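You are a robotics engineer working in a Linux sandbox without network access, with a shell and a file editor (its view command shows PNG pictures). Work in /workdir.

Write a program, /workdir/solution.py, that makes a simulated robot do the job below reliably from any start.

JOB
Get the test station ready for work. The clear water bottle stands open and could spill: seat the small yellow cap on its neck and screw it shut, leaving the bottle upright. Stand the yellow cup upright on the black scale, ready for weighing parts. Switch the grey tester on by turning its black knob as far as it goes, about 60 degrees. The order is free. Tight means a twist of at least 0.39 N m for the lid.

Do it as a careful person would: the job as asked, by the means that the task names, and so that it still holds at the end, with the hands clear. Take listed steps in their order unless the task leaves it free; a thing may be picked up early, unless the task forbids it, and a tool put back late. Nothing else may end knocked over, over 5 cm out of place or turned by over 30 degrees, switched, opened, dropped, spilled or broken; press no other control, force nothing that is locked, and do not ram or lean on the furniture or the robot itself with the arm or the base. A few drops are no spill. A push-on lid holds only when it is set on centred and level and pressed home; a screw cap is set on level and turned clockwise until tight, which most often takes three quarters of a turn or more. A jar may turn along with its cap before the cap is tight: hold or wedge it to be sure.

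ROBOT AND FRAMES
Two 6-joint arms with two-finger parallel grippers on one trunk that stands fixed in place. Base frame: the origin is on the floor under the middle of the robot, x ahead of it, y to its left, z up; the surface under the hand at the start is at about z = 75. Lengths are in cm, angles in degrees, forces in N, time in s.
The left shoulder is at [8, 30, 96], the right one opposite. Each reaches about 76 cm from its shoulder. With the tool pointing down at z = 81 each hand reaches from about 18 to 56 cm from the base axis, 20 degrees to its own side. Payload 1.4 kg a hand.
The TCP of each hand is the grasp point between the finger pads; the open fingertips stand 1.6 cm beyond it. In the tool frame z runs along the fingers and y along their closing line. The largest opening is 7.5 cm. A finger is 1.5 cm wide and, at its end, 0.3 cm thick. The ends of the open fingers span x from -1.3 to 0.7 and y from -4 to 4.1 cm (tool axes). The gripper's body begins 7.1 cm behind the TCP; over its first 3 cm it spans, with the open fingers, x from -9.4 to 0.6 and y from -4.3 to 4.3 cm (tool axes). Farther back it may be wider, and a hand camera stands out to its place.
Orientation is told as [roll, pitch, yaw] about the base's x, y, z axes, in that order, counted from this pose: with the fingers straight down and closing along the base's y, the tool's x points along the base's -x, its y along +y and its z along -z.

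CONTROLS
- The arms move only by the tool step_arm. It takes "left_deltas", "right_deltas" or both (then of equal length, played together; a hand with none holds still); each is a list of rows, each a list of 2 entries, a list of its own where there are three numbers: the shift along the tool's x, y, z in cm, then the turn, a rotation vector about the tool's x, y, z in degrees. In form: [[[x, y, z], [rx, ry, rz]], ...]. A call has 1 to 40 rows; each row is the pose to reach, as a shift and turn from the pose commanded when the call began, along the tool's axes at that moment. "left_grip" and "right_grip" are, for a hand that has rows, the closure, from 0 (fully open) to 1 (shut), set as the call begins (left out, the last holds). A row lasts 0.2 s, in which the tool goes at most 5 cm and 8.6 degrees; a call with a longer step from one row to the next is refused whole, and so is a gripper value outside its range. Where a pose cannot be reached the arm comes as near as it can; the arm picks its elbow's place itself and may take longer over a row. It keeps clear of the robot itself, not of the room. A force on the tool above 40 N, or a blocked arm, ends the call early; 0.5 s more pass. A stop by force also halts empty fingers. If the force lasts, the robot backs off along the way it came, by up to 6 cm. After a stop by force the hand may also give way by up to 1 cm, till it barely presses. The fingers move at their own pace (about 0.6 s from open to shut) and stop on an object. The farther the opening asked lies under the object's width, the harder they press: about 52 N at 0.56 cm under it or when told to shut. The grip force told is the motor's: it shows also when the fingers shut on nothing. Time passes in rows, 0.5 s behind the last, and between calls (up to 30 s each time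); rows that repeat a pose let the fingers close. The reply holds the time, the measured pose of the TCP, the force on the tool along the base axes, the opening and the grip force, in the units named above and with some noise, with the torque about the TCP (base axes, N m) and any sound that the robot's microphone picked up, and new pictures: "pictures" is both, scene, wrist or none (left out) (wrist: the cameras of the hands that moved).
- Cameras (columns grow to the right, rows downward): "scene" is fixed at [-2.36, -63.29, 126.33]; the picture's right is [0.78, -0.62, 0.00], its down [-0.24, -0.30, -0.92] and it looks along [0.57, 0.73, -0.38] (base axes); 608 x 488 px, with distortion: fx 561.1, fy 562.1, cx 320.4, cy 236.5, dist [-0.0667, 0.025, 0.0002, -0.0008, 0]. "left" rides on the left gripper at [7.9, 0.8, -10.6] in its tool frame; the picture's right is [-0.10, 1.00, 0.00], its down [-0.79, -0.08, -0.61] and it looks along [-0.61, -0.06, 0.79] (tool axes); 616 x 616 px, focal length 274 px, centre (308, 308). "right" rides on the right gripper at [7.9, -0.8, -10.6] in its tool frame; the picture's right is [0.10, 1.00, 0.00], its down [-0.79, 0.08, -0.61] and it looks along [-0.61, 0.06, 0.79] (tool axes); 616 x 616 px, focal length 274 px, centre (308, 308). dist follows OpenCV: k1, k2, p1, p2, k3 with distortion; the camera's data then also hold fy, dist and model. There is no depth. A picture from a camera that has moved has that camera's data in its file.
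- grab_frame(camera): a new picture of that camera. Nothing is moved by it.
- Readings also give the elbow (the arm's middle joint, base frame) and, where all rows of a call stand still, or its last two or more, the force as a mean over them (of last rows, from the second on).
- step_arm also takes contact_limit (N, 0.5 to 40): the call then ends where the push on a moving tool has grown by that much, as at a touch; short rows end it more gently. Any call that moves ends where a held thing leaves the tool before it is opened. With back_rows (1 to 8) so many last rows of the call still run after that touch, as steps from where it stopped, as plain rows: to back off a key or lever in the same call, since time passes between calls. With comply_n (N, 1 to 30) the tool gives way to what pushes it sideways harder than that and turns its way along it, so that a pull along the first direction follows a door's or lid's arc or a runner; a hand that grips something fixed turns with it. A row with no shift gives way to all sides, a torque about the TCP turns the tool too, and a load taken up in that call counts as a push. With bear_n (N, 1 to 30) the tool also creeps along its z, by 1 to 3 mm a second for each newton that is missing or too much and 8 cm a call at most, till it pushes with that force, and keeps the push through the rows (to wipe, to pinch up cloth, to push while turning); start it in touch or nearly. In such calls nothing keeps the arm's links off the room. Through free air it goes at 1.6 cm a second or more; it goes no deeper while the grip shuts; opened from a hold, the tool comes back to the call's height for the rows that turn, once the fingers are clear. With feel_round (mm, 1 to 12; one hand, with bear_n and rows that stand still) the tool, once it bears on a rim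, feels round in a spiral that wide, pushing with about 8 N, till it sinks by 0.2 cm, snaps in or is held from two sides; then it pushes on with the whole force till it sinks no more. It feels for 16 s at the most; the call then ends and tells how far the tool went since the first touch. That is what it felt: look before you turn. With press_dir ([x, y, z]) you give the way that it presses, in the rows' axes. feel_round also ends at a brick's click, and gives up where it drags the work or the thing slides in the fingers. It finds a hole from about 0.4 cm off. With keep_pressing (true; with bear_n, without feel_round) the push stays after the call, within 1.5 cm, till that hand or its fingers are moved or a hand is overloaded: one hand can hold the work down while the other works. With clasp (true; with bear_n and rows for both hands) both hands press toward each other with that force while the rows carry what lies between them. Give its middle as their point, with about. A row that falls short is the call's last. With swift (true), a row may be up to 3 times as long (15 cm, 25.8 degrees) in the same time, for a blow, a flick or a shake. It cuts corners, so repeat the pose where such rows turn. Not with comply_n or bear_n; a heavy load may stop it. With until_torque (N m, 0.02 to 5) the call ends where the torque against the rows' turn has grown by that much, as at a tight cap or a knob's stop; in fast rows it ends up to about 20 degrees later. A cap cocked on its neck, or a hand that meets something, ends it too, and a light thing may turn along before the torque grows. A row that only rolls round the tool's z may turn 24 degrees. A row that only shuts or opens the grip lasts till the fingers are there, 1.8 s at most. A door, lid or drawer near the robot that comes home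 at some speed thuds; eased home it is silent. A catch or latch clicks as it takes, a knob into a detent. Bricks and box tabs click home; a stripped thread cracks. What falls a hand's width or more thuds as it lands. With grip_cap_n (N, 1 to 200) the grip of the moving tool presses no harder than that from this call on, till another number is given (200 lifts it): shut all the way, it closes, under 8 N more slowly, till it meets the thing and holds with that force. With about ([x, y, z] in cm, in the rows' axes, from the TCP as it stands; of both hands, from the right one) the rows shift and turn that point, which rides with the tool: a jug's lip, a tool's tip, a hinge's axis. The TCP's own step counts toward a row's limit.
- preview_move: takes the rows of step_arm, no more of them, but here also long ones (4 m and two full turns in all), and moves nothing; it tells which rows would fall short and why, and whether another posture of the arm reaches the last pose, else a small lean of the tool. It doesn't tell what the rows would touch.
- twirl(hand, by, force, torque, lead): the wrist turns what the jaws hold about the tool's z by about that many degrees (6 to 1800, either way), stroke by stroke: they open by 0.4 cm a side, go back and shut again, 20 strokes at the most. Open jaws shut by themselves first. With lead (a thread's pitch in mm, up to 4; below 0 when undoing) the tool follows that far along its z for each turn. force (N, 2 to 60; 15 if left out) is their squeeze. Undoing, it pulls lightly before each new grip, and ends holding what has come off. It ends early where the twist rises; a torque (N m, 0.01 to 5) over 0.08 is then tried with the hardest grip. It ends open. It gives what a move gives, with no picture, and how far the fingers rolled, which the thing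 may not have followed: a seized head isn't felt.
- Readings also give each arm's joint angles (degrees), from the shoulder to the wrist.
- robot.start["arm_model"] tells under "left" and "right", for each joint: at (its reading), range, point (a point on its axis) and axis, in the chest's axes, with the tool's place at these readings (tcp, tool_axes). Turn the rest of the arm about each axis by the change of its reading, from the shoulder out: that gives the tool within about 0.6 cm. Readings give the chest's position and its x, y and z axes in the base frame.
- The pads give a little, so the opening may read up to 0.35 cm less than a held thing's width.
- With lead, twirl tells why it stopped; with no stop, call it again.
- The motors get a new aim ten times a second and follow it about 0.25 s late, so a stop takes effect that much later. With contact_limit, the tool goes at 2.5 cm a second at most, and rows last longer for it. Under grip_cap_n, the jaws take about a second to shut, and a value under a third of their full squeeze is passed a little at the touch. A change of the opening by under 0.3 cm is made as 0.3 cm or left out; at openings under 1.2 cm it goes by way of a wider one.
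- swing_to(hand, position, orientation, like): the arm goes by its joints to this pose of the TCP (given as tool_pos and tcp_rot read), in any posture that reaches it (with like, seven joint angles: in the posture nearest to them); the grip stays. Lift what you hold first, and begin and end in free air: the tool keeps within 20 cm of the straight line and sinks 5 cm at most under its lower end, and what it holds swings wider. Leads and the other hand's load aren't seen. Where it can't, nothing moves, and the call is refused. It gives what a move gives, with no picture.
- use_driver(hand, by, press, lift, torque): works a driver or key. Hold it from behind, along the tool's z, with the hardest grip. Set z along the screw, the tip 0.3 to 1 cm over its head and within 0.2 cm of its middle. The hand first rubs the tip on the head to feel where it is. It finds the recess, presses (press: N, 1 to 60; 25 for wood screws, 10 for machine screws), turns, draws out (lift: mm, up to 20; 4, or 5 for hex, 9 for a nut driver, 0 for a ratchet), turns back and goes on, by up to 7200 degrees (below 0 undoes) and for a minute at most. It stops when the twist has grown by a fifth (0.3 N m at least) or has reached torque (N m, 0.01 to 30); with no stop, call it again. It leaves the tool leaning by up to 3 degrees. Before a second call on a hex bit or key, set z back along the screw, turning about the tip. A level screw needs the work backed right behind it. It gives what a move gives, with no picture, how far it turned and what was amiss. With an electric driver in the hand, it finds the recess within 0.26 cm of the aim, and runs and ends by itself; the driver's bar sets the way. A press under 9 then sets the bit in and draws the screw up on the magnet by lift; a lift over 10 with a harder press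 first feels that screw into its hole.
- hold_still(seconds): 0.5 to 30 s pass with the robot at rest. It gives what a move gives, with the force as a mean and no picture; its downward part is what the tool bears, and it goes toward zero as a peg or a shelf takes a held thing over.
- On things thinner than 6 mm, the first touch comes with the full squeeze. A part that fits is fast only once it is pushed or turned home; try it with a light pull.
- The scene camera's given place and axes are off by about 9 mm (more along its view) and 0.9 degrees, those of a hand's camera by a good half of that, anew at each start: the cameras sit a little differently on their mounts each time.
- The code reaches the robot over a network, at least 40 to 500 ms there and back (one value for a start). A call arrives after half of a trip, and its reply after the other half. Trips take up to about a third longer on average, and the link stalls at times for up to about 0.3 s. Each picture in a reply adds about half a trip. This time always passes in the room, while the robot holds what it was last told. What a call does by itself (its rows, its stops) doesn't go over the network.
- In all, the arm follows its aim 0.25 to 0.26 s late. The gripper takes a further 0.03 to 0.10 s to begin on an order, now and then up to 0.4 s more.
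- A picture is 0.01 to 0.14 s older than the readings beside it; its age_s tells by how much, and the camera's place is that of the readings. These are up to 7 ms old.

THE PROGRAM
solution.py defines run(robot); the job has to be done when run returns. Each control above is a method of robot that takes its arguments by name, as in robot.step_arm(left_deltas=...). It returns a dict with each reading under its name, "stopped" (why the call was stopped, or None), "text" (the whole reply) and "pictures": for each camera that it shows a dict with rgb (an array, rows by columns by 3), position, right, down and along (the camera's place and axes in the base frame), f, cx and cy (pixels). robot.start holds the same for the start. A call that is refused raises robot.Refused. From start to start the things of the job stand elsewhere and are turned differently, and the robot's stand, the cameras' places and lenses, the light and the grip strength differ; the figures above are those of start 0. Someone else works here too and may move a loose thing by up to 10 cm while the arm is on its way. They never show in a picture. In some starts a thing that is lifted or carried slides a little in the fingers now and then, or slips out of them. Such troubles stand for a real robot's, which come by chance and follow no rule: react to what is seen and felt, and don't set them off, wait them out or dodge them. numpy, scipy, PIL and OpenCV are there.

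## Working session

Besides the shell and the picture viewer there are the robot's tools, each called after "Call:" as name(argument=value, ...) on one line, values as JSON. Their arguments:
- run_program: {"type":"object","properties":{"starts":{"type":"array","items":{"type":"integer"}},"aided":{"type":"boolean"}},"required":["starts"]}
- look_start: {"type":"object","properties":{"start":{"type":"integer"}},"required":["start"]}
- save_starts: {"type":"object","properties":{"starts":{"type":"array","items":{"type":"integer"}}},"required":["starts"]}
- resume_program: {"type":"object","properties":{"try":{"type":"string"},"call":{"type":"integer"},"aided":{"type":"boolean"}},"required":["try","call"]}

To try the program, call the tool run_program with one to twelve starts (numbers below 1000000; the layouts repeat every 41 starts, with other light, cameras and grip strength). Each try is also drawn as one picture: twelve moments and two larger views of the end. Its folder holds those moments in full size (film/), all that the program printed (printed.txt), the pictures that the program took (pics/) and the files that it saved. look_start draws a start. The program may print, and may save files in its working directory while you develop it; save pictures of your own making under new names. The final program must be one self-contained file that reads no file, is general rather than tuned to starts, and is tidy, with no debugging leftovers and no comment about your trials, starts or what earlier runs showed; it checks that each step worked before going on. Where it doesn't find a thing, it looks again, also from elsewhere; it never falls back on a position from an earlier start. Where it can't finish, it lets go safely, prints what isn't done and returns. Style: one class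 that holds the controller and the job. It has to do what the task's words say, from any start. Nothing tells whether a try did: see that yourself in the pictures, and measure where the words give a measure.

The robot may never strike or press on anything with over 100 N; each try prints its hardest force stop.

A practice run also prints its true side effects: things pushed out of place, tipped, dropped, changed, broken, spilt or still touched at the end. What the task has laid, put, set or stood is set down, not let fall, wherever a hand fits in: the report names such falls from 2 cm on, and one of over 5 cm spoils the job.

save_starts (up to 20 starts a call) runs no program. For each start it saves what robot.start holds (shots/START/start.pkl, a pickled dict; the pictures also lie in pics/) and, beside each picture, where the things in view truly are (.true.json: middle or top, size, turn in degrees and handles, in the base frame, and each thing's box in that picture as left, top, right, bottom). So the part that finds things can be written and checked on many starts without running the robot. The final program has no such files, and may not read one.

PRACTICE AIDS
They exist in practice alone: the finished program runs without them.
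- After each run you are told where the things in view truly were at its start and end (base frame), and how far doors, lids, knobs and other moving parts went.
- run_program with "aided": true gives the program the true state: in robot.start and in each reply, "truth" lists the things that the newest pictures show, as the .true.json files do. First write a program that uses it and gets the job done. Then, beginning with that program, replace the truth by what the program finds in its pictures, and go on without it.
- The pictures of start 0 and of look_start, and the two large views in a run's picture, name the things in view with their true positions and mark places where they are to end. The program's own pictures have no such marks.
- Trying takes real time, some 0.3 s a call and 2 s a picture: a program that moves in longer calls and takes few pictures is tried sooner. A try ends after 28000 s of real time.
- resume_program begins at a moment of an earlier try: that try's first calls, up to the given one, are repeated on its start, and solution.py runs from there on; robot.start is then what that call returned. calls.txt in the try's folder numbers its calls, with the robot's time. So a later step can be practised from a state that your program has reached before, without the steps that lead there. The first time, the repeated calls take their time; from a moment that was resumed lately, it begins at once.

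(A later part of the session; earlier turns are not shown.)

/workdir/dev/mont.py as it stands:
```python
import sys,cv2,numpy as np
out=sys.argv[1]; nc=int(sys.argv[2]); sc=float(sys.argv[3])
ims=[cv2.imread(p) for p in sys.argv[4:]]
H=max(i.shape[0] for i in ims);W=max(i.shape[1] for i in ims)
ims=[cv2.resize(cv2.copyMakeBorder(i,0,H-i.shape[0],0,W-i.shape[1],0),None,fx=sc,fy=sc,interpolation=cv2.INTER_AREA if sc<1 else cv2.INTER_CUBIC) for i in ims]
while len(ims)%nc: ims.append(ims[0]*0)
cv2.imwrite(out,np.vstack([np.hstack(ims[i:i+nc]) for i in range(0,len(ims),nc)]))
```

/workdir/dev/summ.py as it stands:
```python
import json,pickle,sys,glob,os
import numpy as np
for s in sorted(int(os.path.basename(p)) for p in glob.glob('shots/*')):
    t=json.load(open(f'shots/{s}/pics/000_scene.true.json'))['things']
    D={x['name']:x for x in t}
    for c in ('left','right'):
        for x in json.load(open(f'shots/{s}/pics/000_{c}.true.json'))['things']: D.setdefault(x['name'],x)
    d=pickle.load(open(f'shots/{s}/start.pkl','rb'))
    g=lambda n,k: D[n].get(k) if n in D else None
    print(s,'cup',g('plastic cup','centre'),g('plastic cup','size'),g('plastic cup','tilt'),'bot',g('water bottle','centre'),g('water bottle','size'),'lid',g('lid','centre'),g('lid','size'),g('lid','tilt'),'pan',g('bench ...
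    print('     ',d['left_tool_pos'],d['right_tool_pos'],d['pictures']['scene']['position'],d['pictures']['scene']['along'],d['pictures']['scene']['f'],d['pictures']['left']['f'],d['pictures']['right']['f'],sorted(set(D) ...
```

View /workdir/pics/m1.png

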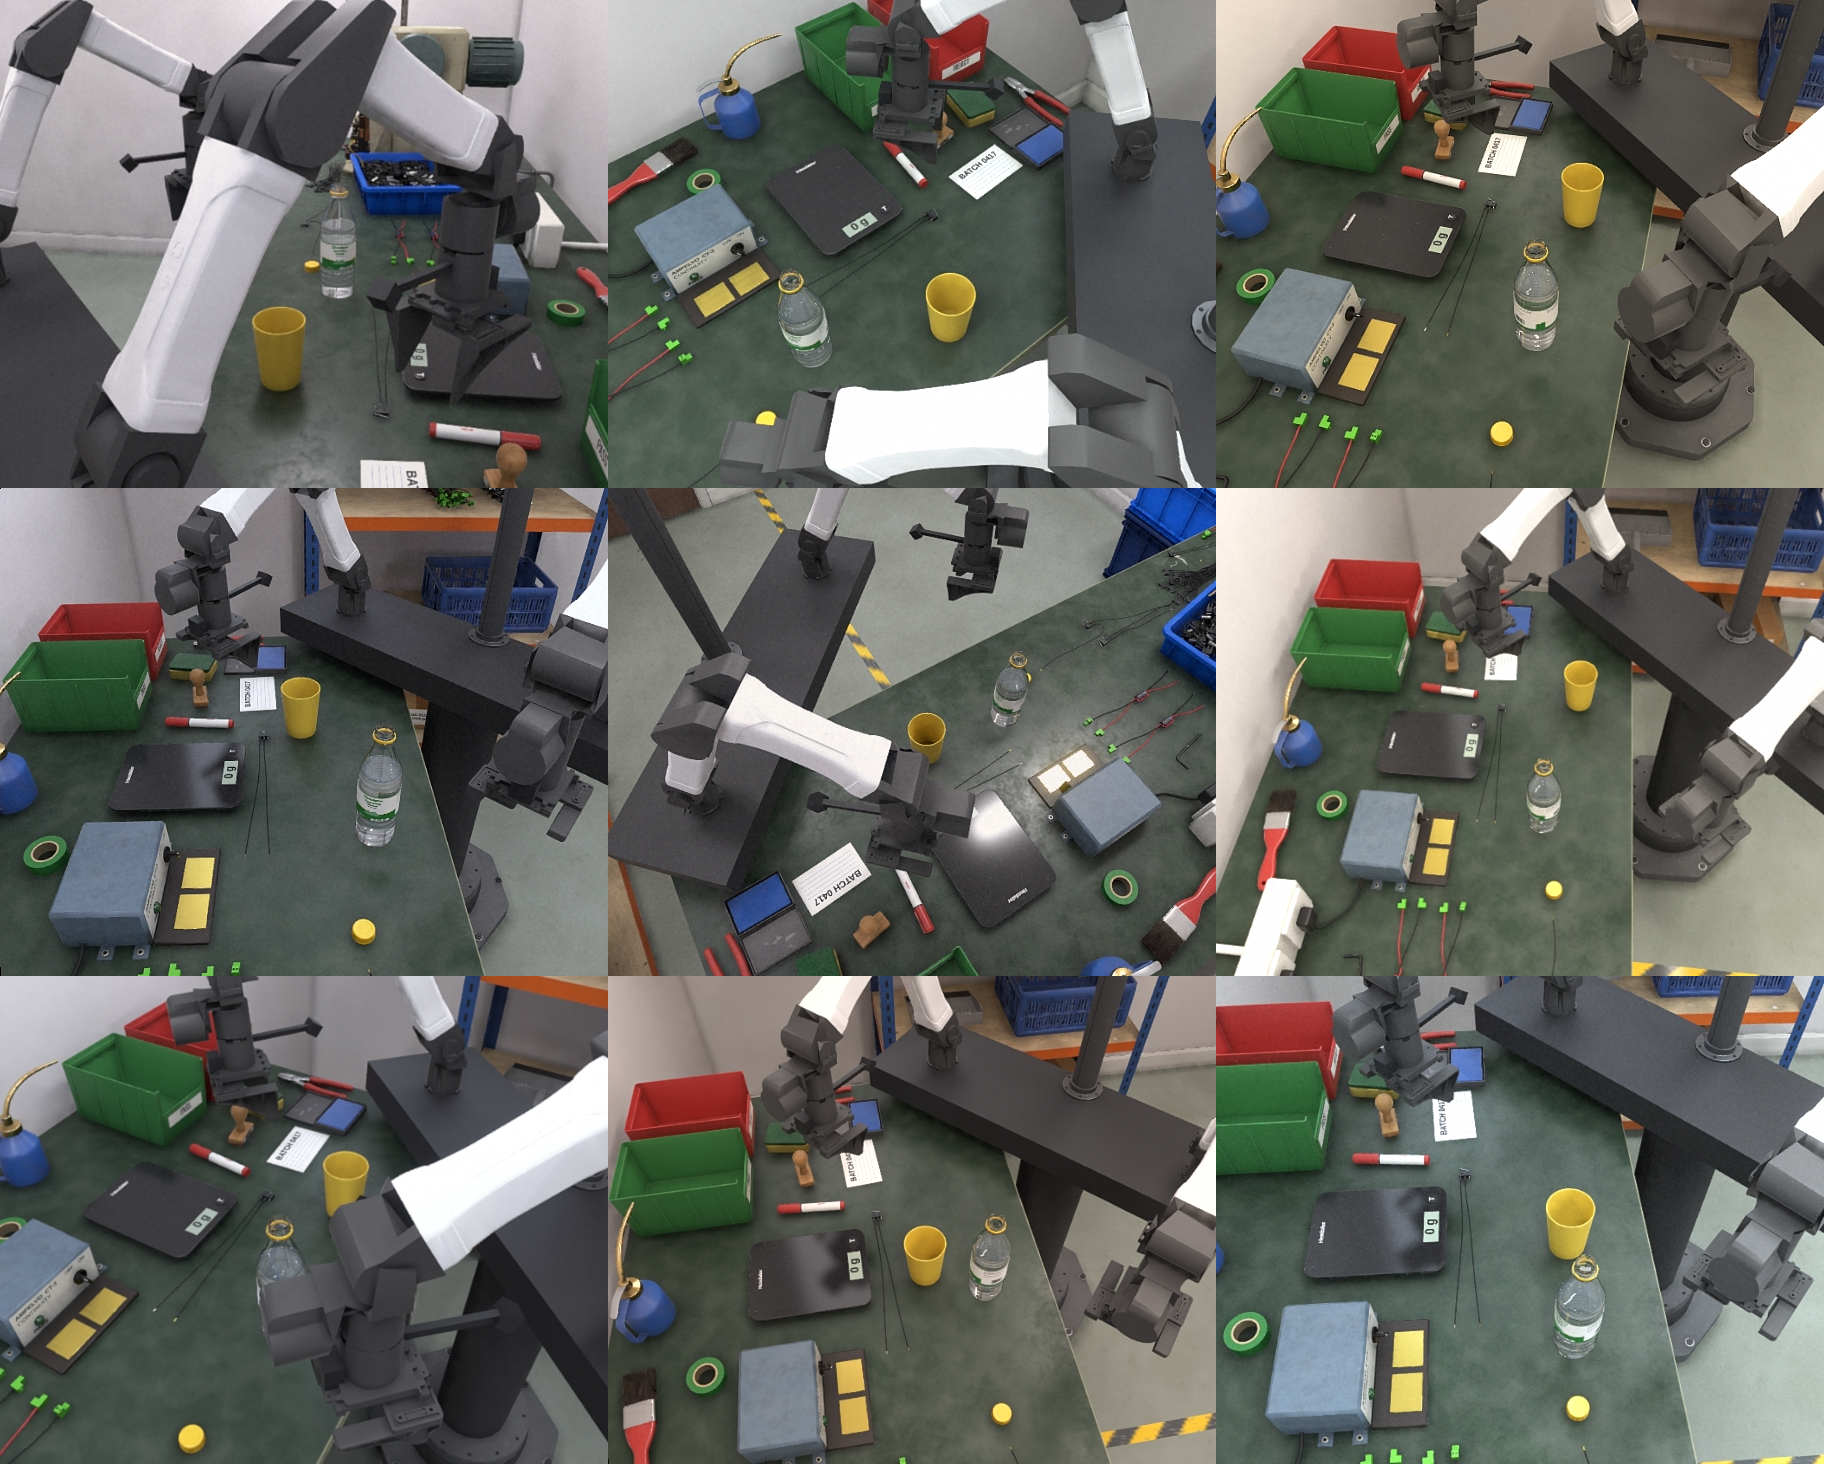

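```bash
cd /workdir; python3 dev/mont.py pics/m2.png 3 1 shots/{9,10,11,12,13,16,23,24,29}/pics/000_scene.png;  python3 dev/mont.py pics/m3.png 3 1 shots/{10,24,29}/pics/000_left.png shots/{10,24,29}/pics/000_right.png
```

```text
(no output)
```

View /workdir/pics/m2.png

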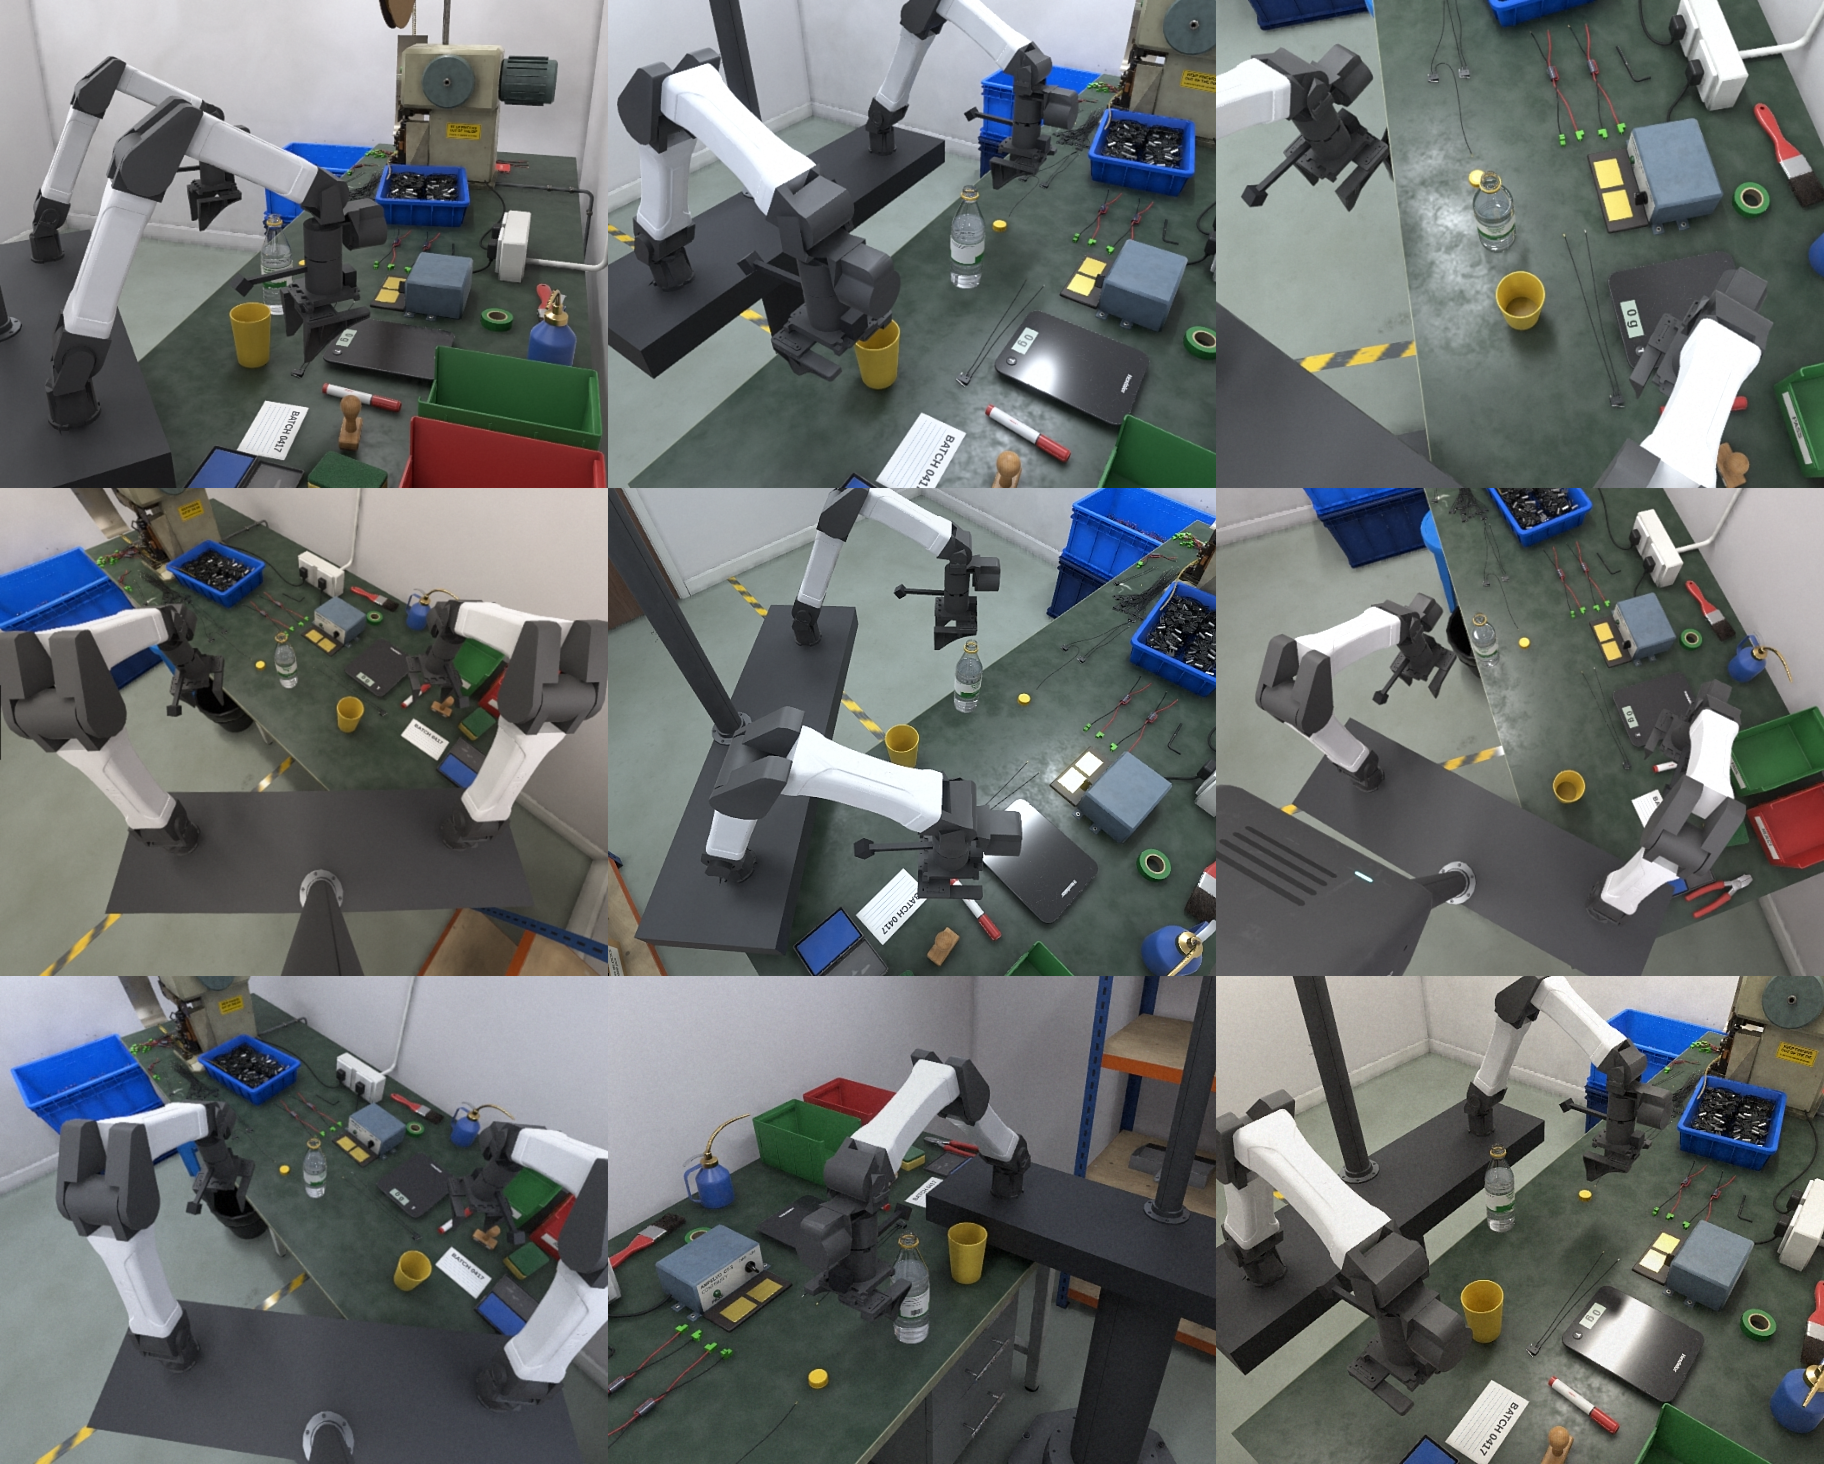

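View /workdir/pics/m3.png

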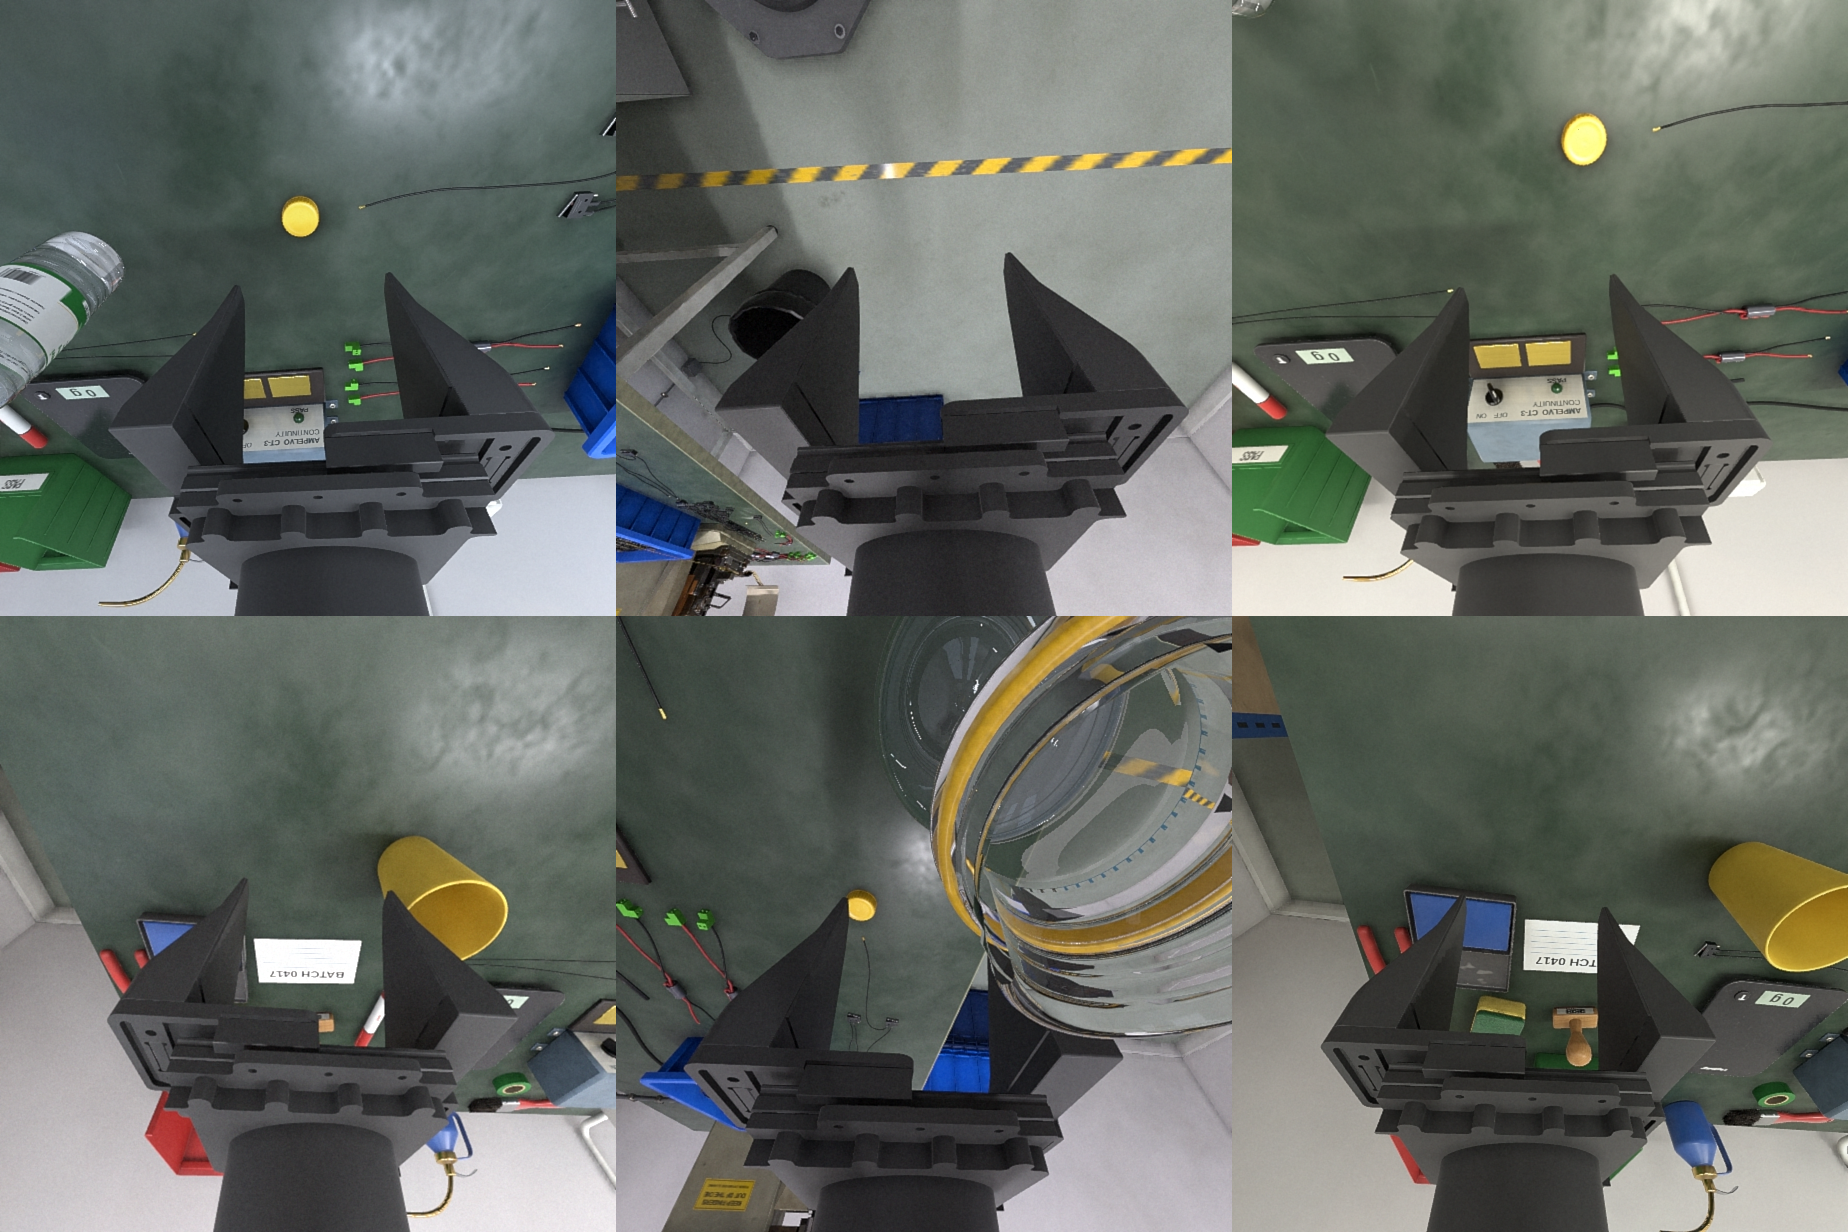

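Call:
save_starts(starts=[30,31,32,33,34,35,36,37,38,39,40,41,42,65,106])

```text
shots/30: start.pkl, pics/000_scene.true.json, pics/000_right.true.json, pics/000_left.true.json
shots/31: start.pkl, pics/000_scene.true.json, pics/000_right.true.json, pics/000_left.true.json
shots/32: start.pkl, pics/000_scene.true.json, pics/000_right.true.json, pics/000_left.true.json
shots/33: start.pkl, pics/000_scene.true.json, pics/000_right.true.json, pics/000_left.true.json
shots/34: start.pkl, pics/000_scene.true.json, pics/000_right.true.json, pics/000_left.true.json
shots/35: start.pkl, pics/000_scene.true.json, pics/000_right.true.json, pics/000_left.true.json
shots/36: start.pkl, pics/000_scene.true.json, pics/000_right.true.json, pics/000_left.true.json
shots/37: start.pkl, pics/000_scene.true.json, pics/000_right.true.json, pics/000_left.true.json
shots/38: start.pkl, pics/000_scene.true.json, pics/000_right.true.json, pics/000_left.true.json
shots/39: start.pkl, pics/000_scene.true.json, pics/000_right.true.json, pics/000_left.true.json
shots/40: start.pkl, pics/000_scene.true.json, pics/000_right.true.json, pics/000_left.true.json
shots/41: start.pkl, pics/000_scene.true.json, pics/000_right.true.json, pics/000_left.true.json
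shots/42: start.pkl, pics/000_scene.true.json, pics/000_right.true.json, pics/000_left.true.json
shots/65: start.pkl, pics/000_scene.true.json, pics/000_right.true.json, pics/000_left.true.json
shots/106: start.pkl, pics/000_scene.true.json, pics/000_right.true.json, pics/000_left.true.json
```

```bash
cd /workdir; python3 dev/summ.py | tail -30; python3 - <<'E'
import pickle
for s in (0,1,24,41):
    d=pickle.load(open(f'shots/{s}/start.pkl','rb'))
    print(s,d['arm_model']['right'])
    print(d['right_joint angles'],d['right_tcp_rot'],d['right_tool_pos'],{k:v for k,v in d['pictures']['right'].items() if k!='rgb'})
E
```

```text
30 cup [45.6, -6.0, 80.0] [7.4, 7.2, 10.0] 0 bot [55.6, 16.2, 85.6] [6.4, 6.4, 21.3] lid [62.9, 20.5, 75.6] [3.2, 3.2, 1.3] 0 pan [62.8, -23.2, 76.8] [14.6, 14.0] -135.0 knob [74.2, -6.6, 79.0] [0.71, -0.71, 0.0]
      [39.32, 30.05, 89.06] [39.38, -30.3, 88.45] [ 87.93  32.84 163.85] [-0.4367 -0.3687 -0.8206] 625.1 274.5 274.5 
31 cup [46.0, -4.6, 80.0] [7.4, 7.2, 10.0] 0 bot [44.3, 10.9, 85.6] [6.4, 6.4, 21.3] lid [62.9, 13.4, 75.6] [3.2, 3.2, 1.3] 0 pan [62.8, -30.3, 76.8] [14.6, 14.0] -135.0 knob [74.2, -13.7, 79.0] [0.71, -0.71, 0.0]
      [39.97, 29.95, 88.56] [39.76, -30.0, 88.45] [ 52.76 -63.69 164.06] [-0.0693  0.6014 -0.7959] 440.7 274.5 274.5 
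32 cup [38.0, -6.3, 80.0] [7.4, 7.2, 10.0] 0 bot [55.4, 27.0, 85.6] [6.4, 6.4, 21.3] lid [62.9, 20.5, 75.6] [3.2, 3.2, 1.3] 0 pan [62.8, -23.2, 76.8] [14.6, 14.0] -135.0 knob [74.2, -6.6, 79.0] [0.71, -0.71, 0.0]
      [39.5, 29.93, 88.94] [39.6, -30.26, 88.43] [  2.41   0.59 147.61] [ 0.469   0.0395 -0.8823] 286.9 274.5 274.5 
33 cup [47.5, -13.1, 80.0] [7.4, 7.2, 10.0] 0 bot [35.4, -12.0, 85.6] [6.4, 6.4, 21.3] lid [45.0, 14.0, 75.6] [3.2, 3.2, 1.3] 0 pan [75.8, -17.0, 76.8] [14.6, 14.0] -90.0 knob [72.1, 2.8, 79.0] [1.0, 0.0, 0.0]
      [39.73, 29.94, 88.46] [39.39, -30.01, 88.43] [ 93.63  48.86 162.24] [-0.4787 -0.5649 -0.6721] 603.5 274.5 274.5 
34 cup [47.1, -21.0, 80.0] [7.4, 7.2, 10.0] 0 bot [38.7, -6.8, 85.6] [6.4, 6.4, 21.3] lid [50.0, 19.0, 75.6] [3.2, 3.2, 1.3] 0 pan [80.8, -12.0, 76.8] [14.6, 14.0] -90.0 knob [77.1, 7.8, 79.0] [1.0, 0.0, 0.0]
      [39.82, 29.9, 88.63] [39.45, -30.26, 88.5] [ 69.11  70.88 152.79] [-0.2085 -0.7769 -0.5941] 622.9 274.5 274.5 
35 cup [33.9, -20.9, 80.0] [7.4, 7.2, 10.0] 0 bot [53.5, 27.8, 85.6] [6.4, 6.4, 21.3] lid [62.9, 20.5, 75.6] [3.2, 3.2, 1.3] 0 pan [62.8, -23.2, 76.8] [14.6, 14.0] -135.0 knob [74.2, -6.6, 79.0] [0.71, -0.71, 0.0]
      [39.77, 29.93, 88.49] [39.76, -29.95, 88.45] [-17.95 -90.93 220.7 ] [ 0.4168  0.5302 -0.7383] 630.2 274.5 274.5 
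36 cup [35.2, -12.0, 80.0] [7.4, 7.2, 10.0] 0 bot [53.2, 13.9, 85.6] [6.4, 6.4, 21.3] lid [62.9, 20.5, 75.6] [3.2, 3.2, 1.3] 0 pan [62.8, -23.2, 76.8] [14.6, 14.0] -135.0 knob [74.2, -6.6, 79.0] [0.71, -0.71, 0.0]
      [39.42, 30.05, 88.52] [39.79, -30.25, 88.44] [ 81.7   64.76 124.06] [-0.4378 -0.8172 -0.3749] 538.3 274.5 274.5 
37 cup [30.4, -5.7, 80.0] [7.4, 7.2, 10.0] 0 bot [47.7, 2.4, 85.6] [6.4, 6.4, 21.3] lid [62.9, 20.5, 75.6] [3.2, 3.2, 1.3] 0 pan [62.8, -23.2, 76.8] [14.6, 14.0] -135.0 knob [74.2, -6.6, 79.0] [0.71, -0.71, 0.0]
      [39.86, 30.17, 88.56] [39.78, -29.97, 88.4] [ 29.46  43.18 167.88] [ 0.0966 -0.5014 -0.8598] 512.2 274.5 274.5 
38 cup [31.8, -17.8, 80.0] [7.4, 7.2, 10.0] 0 bot [42.1, 1.4, 85.6] [6.4, 6.4, 21.3] lid [62.9, 13.4, 75.6] [3.2, 3.2, 1.3] 0 pan [62.8, -30.3, 76.8] [14.6, 14.0] -135.0 knob [74.2, -13.7, 79.0] [0.71, -0.71, 0.0]
      [39.83, 29.96, 88.52] [39.38, -30.28, 88.41] [ 47.91  44.71 164.99] [-0.0996 -0.573  -0.8135] 617.6 274.5 274.5 
39 cup [37.9, -2.3, 80.0] [7.4, 7.2, 10.0] 0 bot [42.8, 7.8, 85.6] [6.4, 6.4, 21.3] lid [62.9, 20.5, 75.6] [3.2, 3.2, 1.3] 0 pan [62.8, -23.2, 76.8] [14.6, 14.0] -135.0 knob [74.2, -6.6, 79.0] [0.71, -0.71, 0.0]
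      [39.56, 30.29, 88.62] [39.68, -30.23, 88.46] [ 81.79  51.66 153.31] [-0.4148 -0.5715 -0.7081] 569.7 274.5 274.5 
40 cup [30.3, -13.6, 80.0] [7.4, 7.2, 10.0] 0 bot [43.3, 7.6, 85.6] [6.4, 6.4, 21.3] lid [62.9, 20.5, 75.6] [3.2, 3.2, 1.3] 0 pan [62.8, -23.2, 76.8] [14.6, 14.0] -135.0 knob [74.2, -6.6, 79.0] [0.71, -0.71, 0.0]
      [39.77, 29.99, 88.53] [39.69, -29.99, 88.41] [ 88.35  34.14 158.89] [-0.4792 -0.4164 -0.7727] 532.9 274.5 274.5 
41 cup [36.9, -5.9, 80.0] [7.4, 7.2, 10.0] 0 bot [60.7, 9.7, 85.6] [6.4, 6.4, 21.3] lid [62.9, 20.5, 75.6] [3.2, 3.2, 1.3] 0 pan [62.8, -23.2, 76.8] [14.6, 14.0] -135.0 knob [74.2, -6.6, 79.0] [0.71, -0.71, 0.0]
      [39.79, 29.98, 88.52] [39.87, -30.1, 88.44] [ 58.14 -52.37 165.94] [-0.1767  0.4993 -0.8482] 477.6 274.5 274.5 
42 cup [34.6, -2.1, 80.0] [7.4, 7.2, 10.0] 0 bot [55.4, 4.6, 85.6] [6.4, 6.4, 21.3] lid [59.4, 17.0, 75.6] [3.2, 3.2, 1.3] 0 pan [59.3, -26.7, 76.8] [14.6, 14.0] -135.0 knob [70.7, -10.1, 79.0] [0.71, -0.71, 0.0]
      [39.73, 30.31, 88.57] [39.64, -29.96, 88.46] [ 86.79  52.88 146.53] [-0.4696 -0.6188 -0.6297] 630.2 274.5 274.5 
65 cup [22.4, -29.4, 80.0] [7.4, 7.2, 10.0] 0 bot [41.4, -29.0, 85.6] [6.4, 6.4, 21.3] lid [59.0, -35.0, 75.6] [3.2, 3.2, 1.3] 0 pan [28.0, -65.8, 76.8] [14.6, 14.0] -180.0 knob [47.8, -62.1, 79.0] [0.0, -1.0, 0.0]
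      [39.79, 29.97, 89.15] [49.84, -29.86, 87.89] [ 98.76  13.89 166.44] [-0.6189 -0.4171 -0.6655] 630.2 274.5 274.5 
106 cup [22.4, -29.4, 80.0] [7.4, 7.2, 10.0] 0 bot [41.4, -29.0, 85.6] [6.4, 6.4, 21.3] lid [59.0, -35.0, 75.6] [3.2, 3.2, 1.3] 0 pan [28.0, -65.8, 76.8] [14.6, 14.0] -180.0 knob [47.8, -62.1, 79.0] [0.0, -1.0, 0.0]
      [39.8, 30.04, 89.2] [49.87, -29.84, 87.88] [ 98.28   7.45 169.99] [-0.6102 -0.3619 -0.7048] 630.2 274.5 274.5 
0 {'at': [-0.26, 26.84, 0.0, 93.15, 59.6, 89.45, -0.3], 'range': [[-148.0, 173.0], [-88.0, 118.0], [0.0, 0.0], [2.0, 175.0], [-88.0, 88.0], [2.0, 178.0], [-118.0, 118.0]], 'point': [[6.0, -30.0, -4.09], [8.0, -30.01, 0.0], [8.0, -30.01, 0.0], [19.92, -30.06, 23.56], [44.14, -30.17, 16.51], [48.14, -30.19, 9.14], [44.22, -30.14, 5.58]], 'axis': [[0.0, 0.0, 1.0], [0.0045, 1.0, 0.0], [0.0, 0.0, 0.0], [0.0045, 1.0, 0.0], [0.0045, 1.0, 0.0], [-1.0, 0.0045, -0.0073], [0.0074, 0.0095, -0.9999]], 'slides': [False, False, False, False, False, False, False], 'tcp': [39.91, -30.02, -7.55], 'tool_axes': [[-1.0, -0.0006, -0.0074], [-0.0007, 1.0, 0.0095], [0.0074, 0.0095, -0.9999]]}
[-0.3, 26.8, 0.0, 93.1, 59.6, 89.5, -0.3] [0.5, -0.4, 0.0] [39.91, -30.03, 88.44] {'position': array([ 31.89, -30.82,  99.03]), 'right': array([-0.0994,  0.995 ,  0.0084]), 'down': array([0.7826, 0.073 , 0.6182]), 'along': array([ 0.6144,  0.0681, -0.786 ]), 'f': 274.5, 'cx': 308.0, 'cy': 308.0, 'age_s': 0.086}
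1 {'at': [0.22, 26.82, 0.0, 93.28, 59.95, 90.38, -0.27], 'range': [[-148.0, 173.0], [-88.0, 118.0], [0.0, 0.0], [2.0, 175.0], [-88.0, 88.0], [2.0, 178.0], [-118.0, 118.0]], 'point': [[6.0, -30.0, -4.09], [8.0, -29.99, 0.0], [8.0, -29.99, 0.0], [19.91, -29.94, 23.56], [44.12, -29.85, 16.46], [48.06, -29.84, 9.06], [44.11, -29.88, 5.53]], 'axis': [[0.0, 0.0, 1.0], [-0.0039, 1.0, 0.0], [0.0, 0.0, 0.0], [-0.0039, 1.0, 0.0], [-0.0039, 1.0, 0.0], [-1.0, -0.0039, 0.0009], [-0.0009, -0.0067, -1.0]], 'slides': [False, False, False, False, False, False, False], 'tcp': [39.69, -30.0, -7.56], 'tool_axes': [[-1.0, -0.0087, 0.001], [-0.0087, 0.9999, -0.0067], [-0.0009, -0.0067, -1.0]]}
[0.2, 26.8, 0.0, 93.3, 59.9, 90.4, -0.3] [-0.4, 0.1, 0.5] [39.69, -30.0, 88.44] {'position': array([ 31.69, -30.81,  99.11]), 'right': array([-0.1068,  0.9942, -0.0084]), 'down': array([0.7873, 0.0897, 0.61  ]), 'along': array([ 0.6072,  0.0586, -0.7924]), 'f': 274.5, 'cx': 308.0, 'cy': 308.0, 'age_s': 0.027}
24 {'at': [0.22, 52.32, 0.0, 51.89, 75.43, 89.92, -0.33], 'range': [[-148.0, 173.0], [-88.0, 118.0], [0.0, 0.0], [2.0, 175.0], [-88.0, 88.0], [2.0, 178.0], [-118.0, 118.0]], 'point': [[6.0, -30.0, -4.09], [8.0, -29.99, 0.0], [8.0, -29.99, 0.0], [28.89, -29.91, 16.14], [54.12, -29.81, 15.94], [58.11, -29.8, 8.56], [54.19, -29.81, 5.01]], 'axis': [[0.0, 0.0, 1.0], [-0.0039, 1.0, 0.0], [0.0, 0.0, 0.0], [-0.0039, 1.0, 0.0], [-0.0039, 1.0, 0.0], [-1.0, -0.0039, -0.0062], [0.0062, 0.0015, -1.0]], 'slides': [False, False, False, False, False, False, False], 'tcp': [49.87, -29.83, -8.12], 'tool_axes': [[-0.9999, -0.0097, -0.0062], [-0.0097, 1.0, 0.0014], [0.0062, 0.0015, -1.0]]}
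[0.2, 52.3, 0.0, 51.9, 75.4, 89.9, -0.3] [0.1, -0.4, 0.6] [49.86, -29.83, 87.88] {'position': array([ 41.84, -30.78,  98.49]), 'right': array([-1.073e-01,  9.942e-01,  2.000e-04]), 'down': array([0.7821, 0.0843, 0.6175]), 'along': array([ 0.6139,  0.0664, -0.7866]), 'f': 274.5, 'cx': 308.0, 'cy': 308.0, 'age_s': 0.087}
41 {'at': [-0.27, 26.74, 0.0, 93.31, 59.57, 89.76, -0.32], 'range': [[-148.0, 173.0], [-88.0, 118.0], [0.0, 0.0], [2.0, 175.0], [-88.0, 88.0], [2.0, 178.0], [-118.0, 118.0]], 'point': [[6.0, -30.0, -4.09], [8.0, -30.01, 0.0], [8.0, -30.01, 0.0], [19.88, -30.06, 23.58], [44.09, -30.18, 16.5], [48.09, -30.2, 9.13], [44.16, -30.17, 5.57]], 'axis': [[0.0, 0.0, 1.0], [0.0048, 1.0, 0.0], [0.0, 0.0, 0.0], [0.0048, 1.0, 0.0], [0.0048, 1.0, 0.0], [-1.0, 0.0048, -0.0067], [0.0067, 0.0041, -1.0]], 'slides': [False, False, False, False, False, False, False], 'tcp': [39.85, -30.12, -7.56], 'tool_axes': [[-1.0, -0.0008, -0.0067], [-0.0009, 1.0, 0.0041], [0.0067, 0.0041, -1.0]]}
[-0.3, 26.7, 0.0, 93.3, 59.6, 89.8, -0.3] [0.2, -0.4, 0.0] [39.87, -30.1, 88.44] {'position': array([ 31.91, -30.97,  99.01]), 'right': array([-0.098 ,  0.9951,  0.0048]), 'down': array([0.7823, 0.0741, 0.6185]), 'along': array([ 0.6151,  0.0644, -0.7857]), 'f': 274.5, 'cx': 308.0, 'cy': 308.0, 'age_s': 0.03}
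```

```bash
cd /workdir; cat > dev/kin.py <<'E'
import numpy as np
from scipy.spatial.transform import Rotation as Rot
R0=np.diag([-1.,1,-1])
def rpy2R(r): return Rot.from_euler('xyz',r,degrees=True).as_matrix()@R0
def R2rpy(R): return Rot.from_matrix(R@R0.T).as_euler('xyz',degrees=True)
def rv(v): return Rot.from_rotvec(np.asarray(v,float),degrees=True).as_matrix()
def torv(R): return Rot.from_matrix(R).as_rotvec(degrees=True)
def fk_model(m,q,chest=(0,0,96)):
    R=np.eye(3);t=np.zeros(3);pts=[]
    for p,a,q0,qi in zip(m['point'],m['axis'],m['at'],q):
        p=np.array(p);a=np.array(a,float)
        pts.append(R@p+t+chest)
        if np.linalg.norm(a)<.5: continue
        Ri=rv(a/np.linalg.norm(a)*(qi-q0))
        t=t+R@(p-Ri@p);R=R@Ri
    return R@np.array(m['tcp'])+t+chest, R@np.array(m['tool_axes']).T, pts
def toolR(yaw,pitch,roll=0):
    "tool leaning by pitch from straight down toward heading yaw, rolled about own z"
    return rv([0,0,yaw])@rv([0,-pitch,0])@R0@rv([0,0,roll])
E
python3 - <<'E'
import sys; sys.path.insert(0,'dev')
from kin import *
import pickle
np.set_printoptions(precision=3,suppress=True)
for s in (0,1,24,16):
  d=pickle.load(open(f'shots/{s}/start.pkl','rb'))
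  for h in ('left','right'):
    m=d['arm_model'][h]
    p,R,pts=fk_model(m,[0,0,0,90,0,90,0])
    print(s,h,p,R2rpy(R),np.array(pts)[[1,3,4,5,6]].ravel())
    c=d['pictures'][h]; Rt=rpy2R(d[h+'_tcp_rot'])
    print('   cam',Rt.T@(c['position']-d[h+'_tool_pos']),Rt.T@c['right'],Rt.T@c['down'],Rt.T@c['along'])
E
cat > solution.py <<'E'
import os,sys
def run(robot):
    print(os.getcwd(), os.listdir('.'), sys.version, os.path.exists('/workdir/dev/kin.py'))
    print([a for a in dir(robot) if not a.startswith('_')])
    print(robot.start.keys()); print(robot.start.get('truth'))
    r=robot.step_arm(left_deltas=[[[0,0,-4],[0,0,0]],[[0,0,-8],[0,0,0]]],pictures='both'); print(r['text']); print(r.keys())
    r=robot.hold_still(seconds=1); print(r['text'])
    r=robot.preview_move(left_deltas=[[[-30,0,0],[0,0,0]]]); print(r['text'], r.keys())
    r=robot.swing_to(hand='left',position=[40,30,100],orientation=[0,-20,10]); print(r['text'])
    r=robot.grab_frame(camera='left'); print(r['text'], r.keys())
E
```

```text
0 left [ 56.53   29.999 124.007] [-141.999  -89.993  141.995] [  8.     30.     96.      7.995  29.999 122.404  32.493  29.997 128.403
  39.895  29.997 132.36   43.423  29.999 128.409]
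   cam [  7.92    0.883 -10.63 ] [-0.096  0.995  0.001] [-0.788 -0.075 -0.612] [-0.609 -0.059  0.791]
0 right [ 56.53  -30.002 124.001] [ 148.746  -89.987 -148.748] [  8.    -30.001  96.      7.999 -29.997 122.404  32.5   -29.997 128.404
  39.898 -29.999 132.351  43.43  -30.    128.406]
   cam [  7.946  -0.697 -10.652] [ 0.099  0.995 -0.   ] [-0.787  0.078 -0.612] [-0.609  0.061  0.791]
1 left [ 56.525  30.001 123.995] [ 63.042 -89.998 -63.05 ] [  8.     30.     96.      8.001  29.993 122.395  32.498  30.    128.396
  39.9    30.001 132.354  43.428  30.002 128.404]
   cam [  8.043   0.801 -10.604] [-0.096  0.995  0.001] [-0.788 -0.075 -0.611] [-0.608 -0.06   0.792]
1 right [ 56.529 -29.997 123.989] [-48.858 -89.994  48.857] [  8.    -29.998  96.      7.999 -29.994 122.399  32.505 -29.997 128.398
  39.902 -30.002 132.345  43.435 -30.003 128.398]
   cam [  8.025  -0.815 -10.651] [0.098 0.995 0.002] [-0.787  0.079 -0.612] [-0.609  0.059  0.791]
24 left [ 56.533  30.001 124.005] [-175.31   -89.999  175.306] [  8.     29.998  96.      7.997  29.994 122.399  32.5    29.994 128.407
  39.905  29.999 132.349  43.43   30.005 128.405]
   cam [  8.055   0.737 -10.594] [-0.097  0.995  0.001] [-0.787 -0.076 -0.613] [-0.61 -0.06  0.79]
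24 right [ 56.535 -29.996 123.997] [-23.181 -89.995  23.188] [  8.    -29.998  96.      7.995 -29.999 122.399  32.503 -29.996 128.398
  39.908 -30.001 132.342  43.433 -30.001 128.4  ]
   cam [  7.955  -0.847 -10.667] [0.097 0.995 0.001] [-0.787  0.077 -0.612] [-0.609  0.059  0.791]
16 left [ 56.521  30.004 123.994] [ 83.741 -89.998 -83.742] [  8.     30.002  96.      7.995  29.997 122.397  32.501  29.999 128.399
  39.9    30.002 132.352  43.421  29.996 128.394]
   cam [  7.962   0.866 -10.61 ] [-0.097  0.995 -0.   ] [-0.786 -0.077 -0.613] [-0.61  -0.059  0.79 ]
16 right [ 56.529 -30.008 124.002] [ 176.255  -89.994 -176.261] [  8.    -30.     96.      7.999 -29.997 122.395  32.498 -29.995 128.403
  39.896 -30.005 132.357  43.428 -30.003 128.41 ]
   cam [  7.977  -0.705 -10.659] [ 0.099  0.995 -0.001] [-0.786  0.077 -0.613] [-0.61   0.062  0.79 ]
```

Call:
run_program(starts=[0], aided=true)

```text
start 0: the program ran to its end; ended at 4 s after 5 calls; force stops 0; side effects: none; picture: runs/005_start0/film.png
truly, at the start (base frame, cm): plastic cup middle [36.9, -5.9, 80.0], turned -5.0 degrees; bench scale pan top [62.8, -23.2, 76.8], turned -135.0 degrees; tester power knob middle [74.2, -6.6, 79.0], turned to 0.0 degrees (shut 0.0, open 60.0); water bottle middle [60.7, 9.7, 85.6], turned -34.0 degrees; rubber stamp middle [43.8, -39.6, 78.9], turned -125.0 degrees; batch card middle [33.9, -32.5, 75.1], turned -131.0 degrees; marker pen middle [49.5, -32.5, 75.9], turned -50.0 degrees; test switch lever middle [42.5, -21.2, 75.3], turned to -0.0 degrees (shut 0.0, open 16.0); test switch middle [43.5, -20.2, 75.3], turned -135.0 degrees; bench scale tare button middle [51.5, -19.7, 76.9], slid to -0.0 (shut 0.0, open 0.2); sponge middle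 [38.2, -49.5, 76.6]; ink pad middle [25.3, -42.6, 75.8], turned -135.0 degrees; bench scale middle [61.5, -21.9, 75.9], turned -135.0 degrees; switch wire middle [54.2, -10.7, 75.1]; lid middle [62.9, 20.5, 75.6], turned -135.0 degrees; switch wire middle [52.9, -9.4, 75.1]
truly, at the end (base frame, cm): plastic cup middle [36.9, -5.9, 80.0], turned -5.0 degrees; bench scale pan top [62.8, -23.2, 76.8], turned -135.0 degrees; tester power knob middle [74.2, -6.6, 79.0], turned to 0.0 degrees (shut 0.0, open 60.0); water bottle middle [60.7, 9.7, 85.6], turned -34.0 degrees; rubber stamp middle [43.8, -39.6, 78.9], turned -125.0 degrees; batch card middle [33.9, -32.5, 75.1], turned -131.0 degrees; marker pen middle [49.5, -32.5, 75.9], turned -50.0 degrees; test switch lever middle [42.5, -21.2, 75.3], turned to -0.0 degrees (shut 0.0, open 16.0); test switch middle [43.5, -20.2, 75.3], turned -135.0 degrees; bench scale tare button middle [51.5, -19.7, 76.9], slid to -0.0 (shut 0.0, open 0.2); sponge middle [38.2, -49.5, 76.6]; ink pad middle [25.3, -42.6, 75.8], turned -135.0 degrees; bench scale middle [61.5, -21.9, 75.9], turned -135.0 degrees; switch wire middle [54.2, -10.7, 75.1]; switch wire middle [52.9, -9.4, 75.1]; parts bin middle [61.9, -53.4, 81.2], turned -135.0 degrees
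truly, parts that move: tester power knob turns from 0 (shut) to 60 (open) degrees: 0 at the start, 0 to 0 on the way, 0 at the end; test switch lever turns from 0 (shut) to 16 (open) degrees: -0 at the start, -0 to -0 on the way, -0 at the end; bench scale tare button slides from 0 (shut) to 2 (open) mm: -0 at the start, -0 to -0 on the way, -0 at the end
ght_torque: [0.02, 0.04, 0.0]
right_finger_gap: 7.49
right_gripper_force: 0.0
right_joint angles: [-0.3, 26.8, 0.0, 93.1, 59.6, 89.4, -0.3]
right_elbow: [19.9, -30.11, 119.6]
left joints allow a turn about the tool's z of: [120.0, -120.0]
chest position: [0.01, 0.01, 96.0]
chest axes: [[1.0, 0.0, 0.0], [0.0, 1.0, 0.0], [0.0, 0.0, 1.0]]
dict_keys(['stopped', 'text', 'time_s', 'left_tool_pos', 'left_tcp_rot', 'left_ft_force', 'left_torque', 'left_finger_gap', 'left_gripper_force', 'left_joint angles', 'left_elbow', 'right_tool_pos', 'right_tcp_rot', 'right_ft_force', 'right_torque', 'right_finger_gap', 'right_gripper_force', 'right_joint angles', 'right_elbow', "left joints allow a turn about the tool's z of", 'chest position', 'chest axes', 'truth', 'pictures'])
time_s: 2.8
left_tool_pos: [39.58, 30.01, 96.05]
left_tcp_rot: [0.5, 0.5, -0.4]
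left_ft_force: [-1.4, -0.8, -1.2]
left_mean force: [0.25, -0.46, -1.62]
left_torque: [0.02, -0.03, 0.05]
left_finger_gap: 7.49
left_gripper_force: 0.1
left_joint angles: [0.3, 24.5, 0.0, 79.2, 76.8, 90.5, -0.2]
left_elbow: [18.91, 29.91, 120.01]
right_tool_pos: [39.92, -30.05, 88.44]
right_tcp_rot: [0.6, -0.4, 0.0]
right_ft_force: [0.0, -0.4, -0.6]
right_mean force: [-0.01, -0.28, -0.1]
right_torque: [0.01, 0.02, 0.05]
right_finger_gap: 7.49
right_gripper_force: 0.0
right_joint angles: [-0.3, 26.8, 0.0, 93.1, 59.6, 89.4, -0.3]
right_elbow: [19.9, -30.11, 119.6]
chest position: [0.01, 0.01, 96.0]
chest axes: [[1.0, 0.0, 0.0], [0.0, 1.0, 0.0], [0.0, 0.0, 1.0]]
left hand would fall short: row 1 (row 1: joint 4 at its end (1 is at the shoulder); short by 23.1 cm and 0.0 degrees; no clear posture reaches the last pose from here) dict_keys(['stopped', 'text', 'left hand would fall short', 'truth', 'pictures'])
time_s: 3.9
left_tool_pos: [40.11, 29.99, 100.06]
left_tcp_rot: [0.0, -20.0, 9.7]
left_ft_force: [4.3, 0.4, 2.7]
left_torque: [0.0, 0.04, -0.08]
left_finger_gap: 7.49
left_gripper_force: 0.1
left_joint angles: [0.5, 6.3, 0.0, 93.0, 60.9, 93.4, 9.5]
left_elbow: [10.9, 30.0, 122.19]
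right_tool_pos: [39.92, -30.04, 88.44]
right_tcp_rot: [0.6, -0.4, 0.0]
right_ft_force: [0.1, 0.2, 0.5]
right_torque: [0.01, -0.02, 0.02]
right_finger_gap: 7.49
right_gripper_force: 0.0
right_joint angles: [-0.3, 26.8, 0.0, 93.1, 59.6, 89.4, -0.3]
right_elbow: [19.9, -30.11, 119.6]
chest position: [0.01, 0.01, 96.0]
chest axes: [[1.0, 0.0, 0.0], [0.0, 1.0, 0.0], [0.0, 0.0, 1.0]]
taken dict_keys(['stopped', 'text', 'taken', 'truth', 'pictures'])
```

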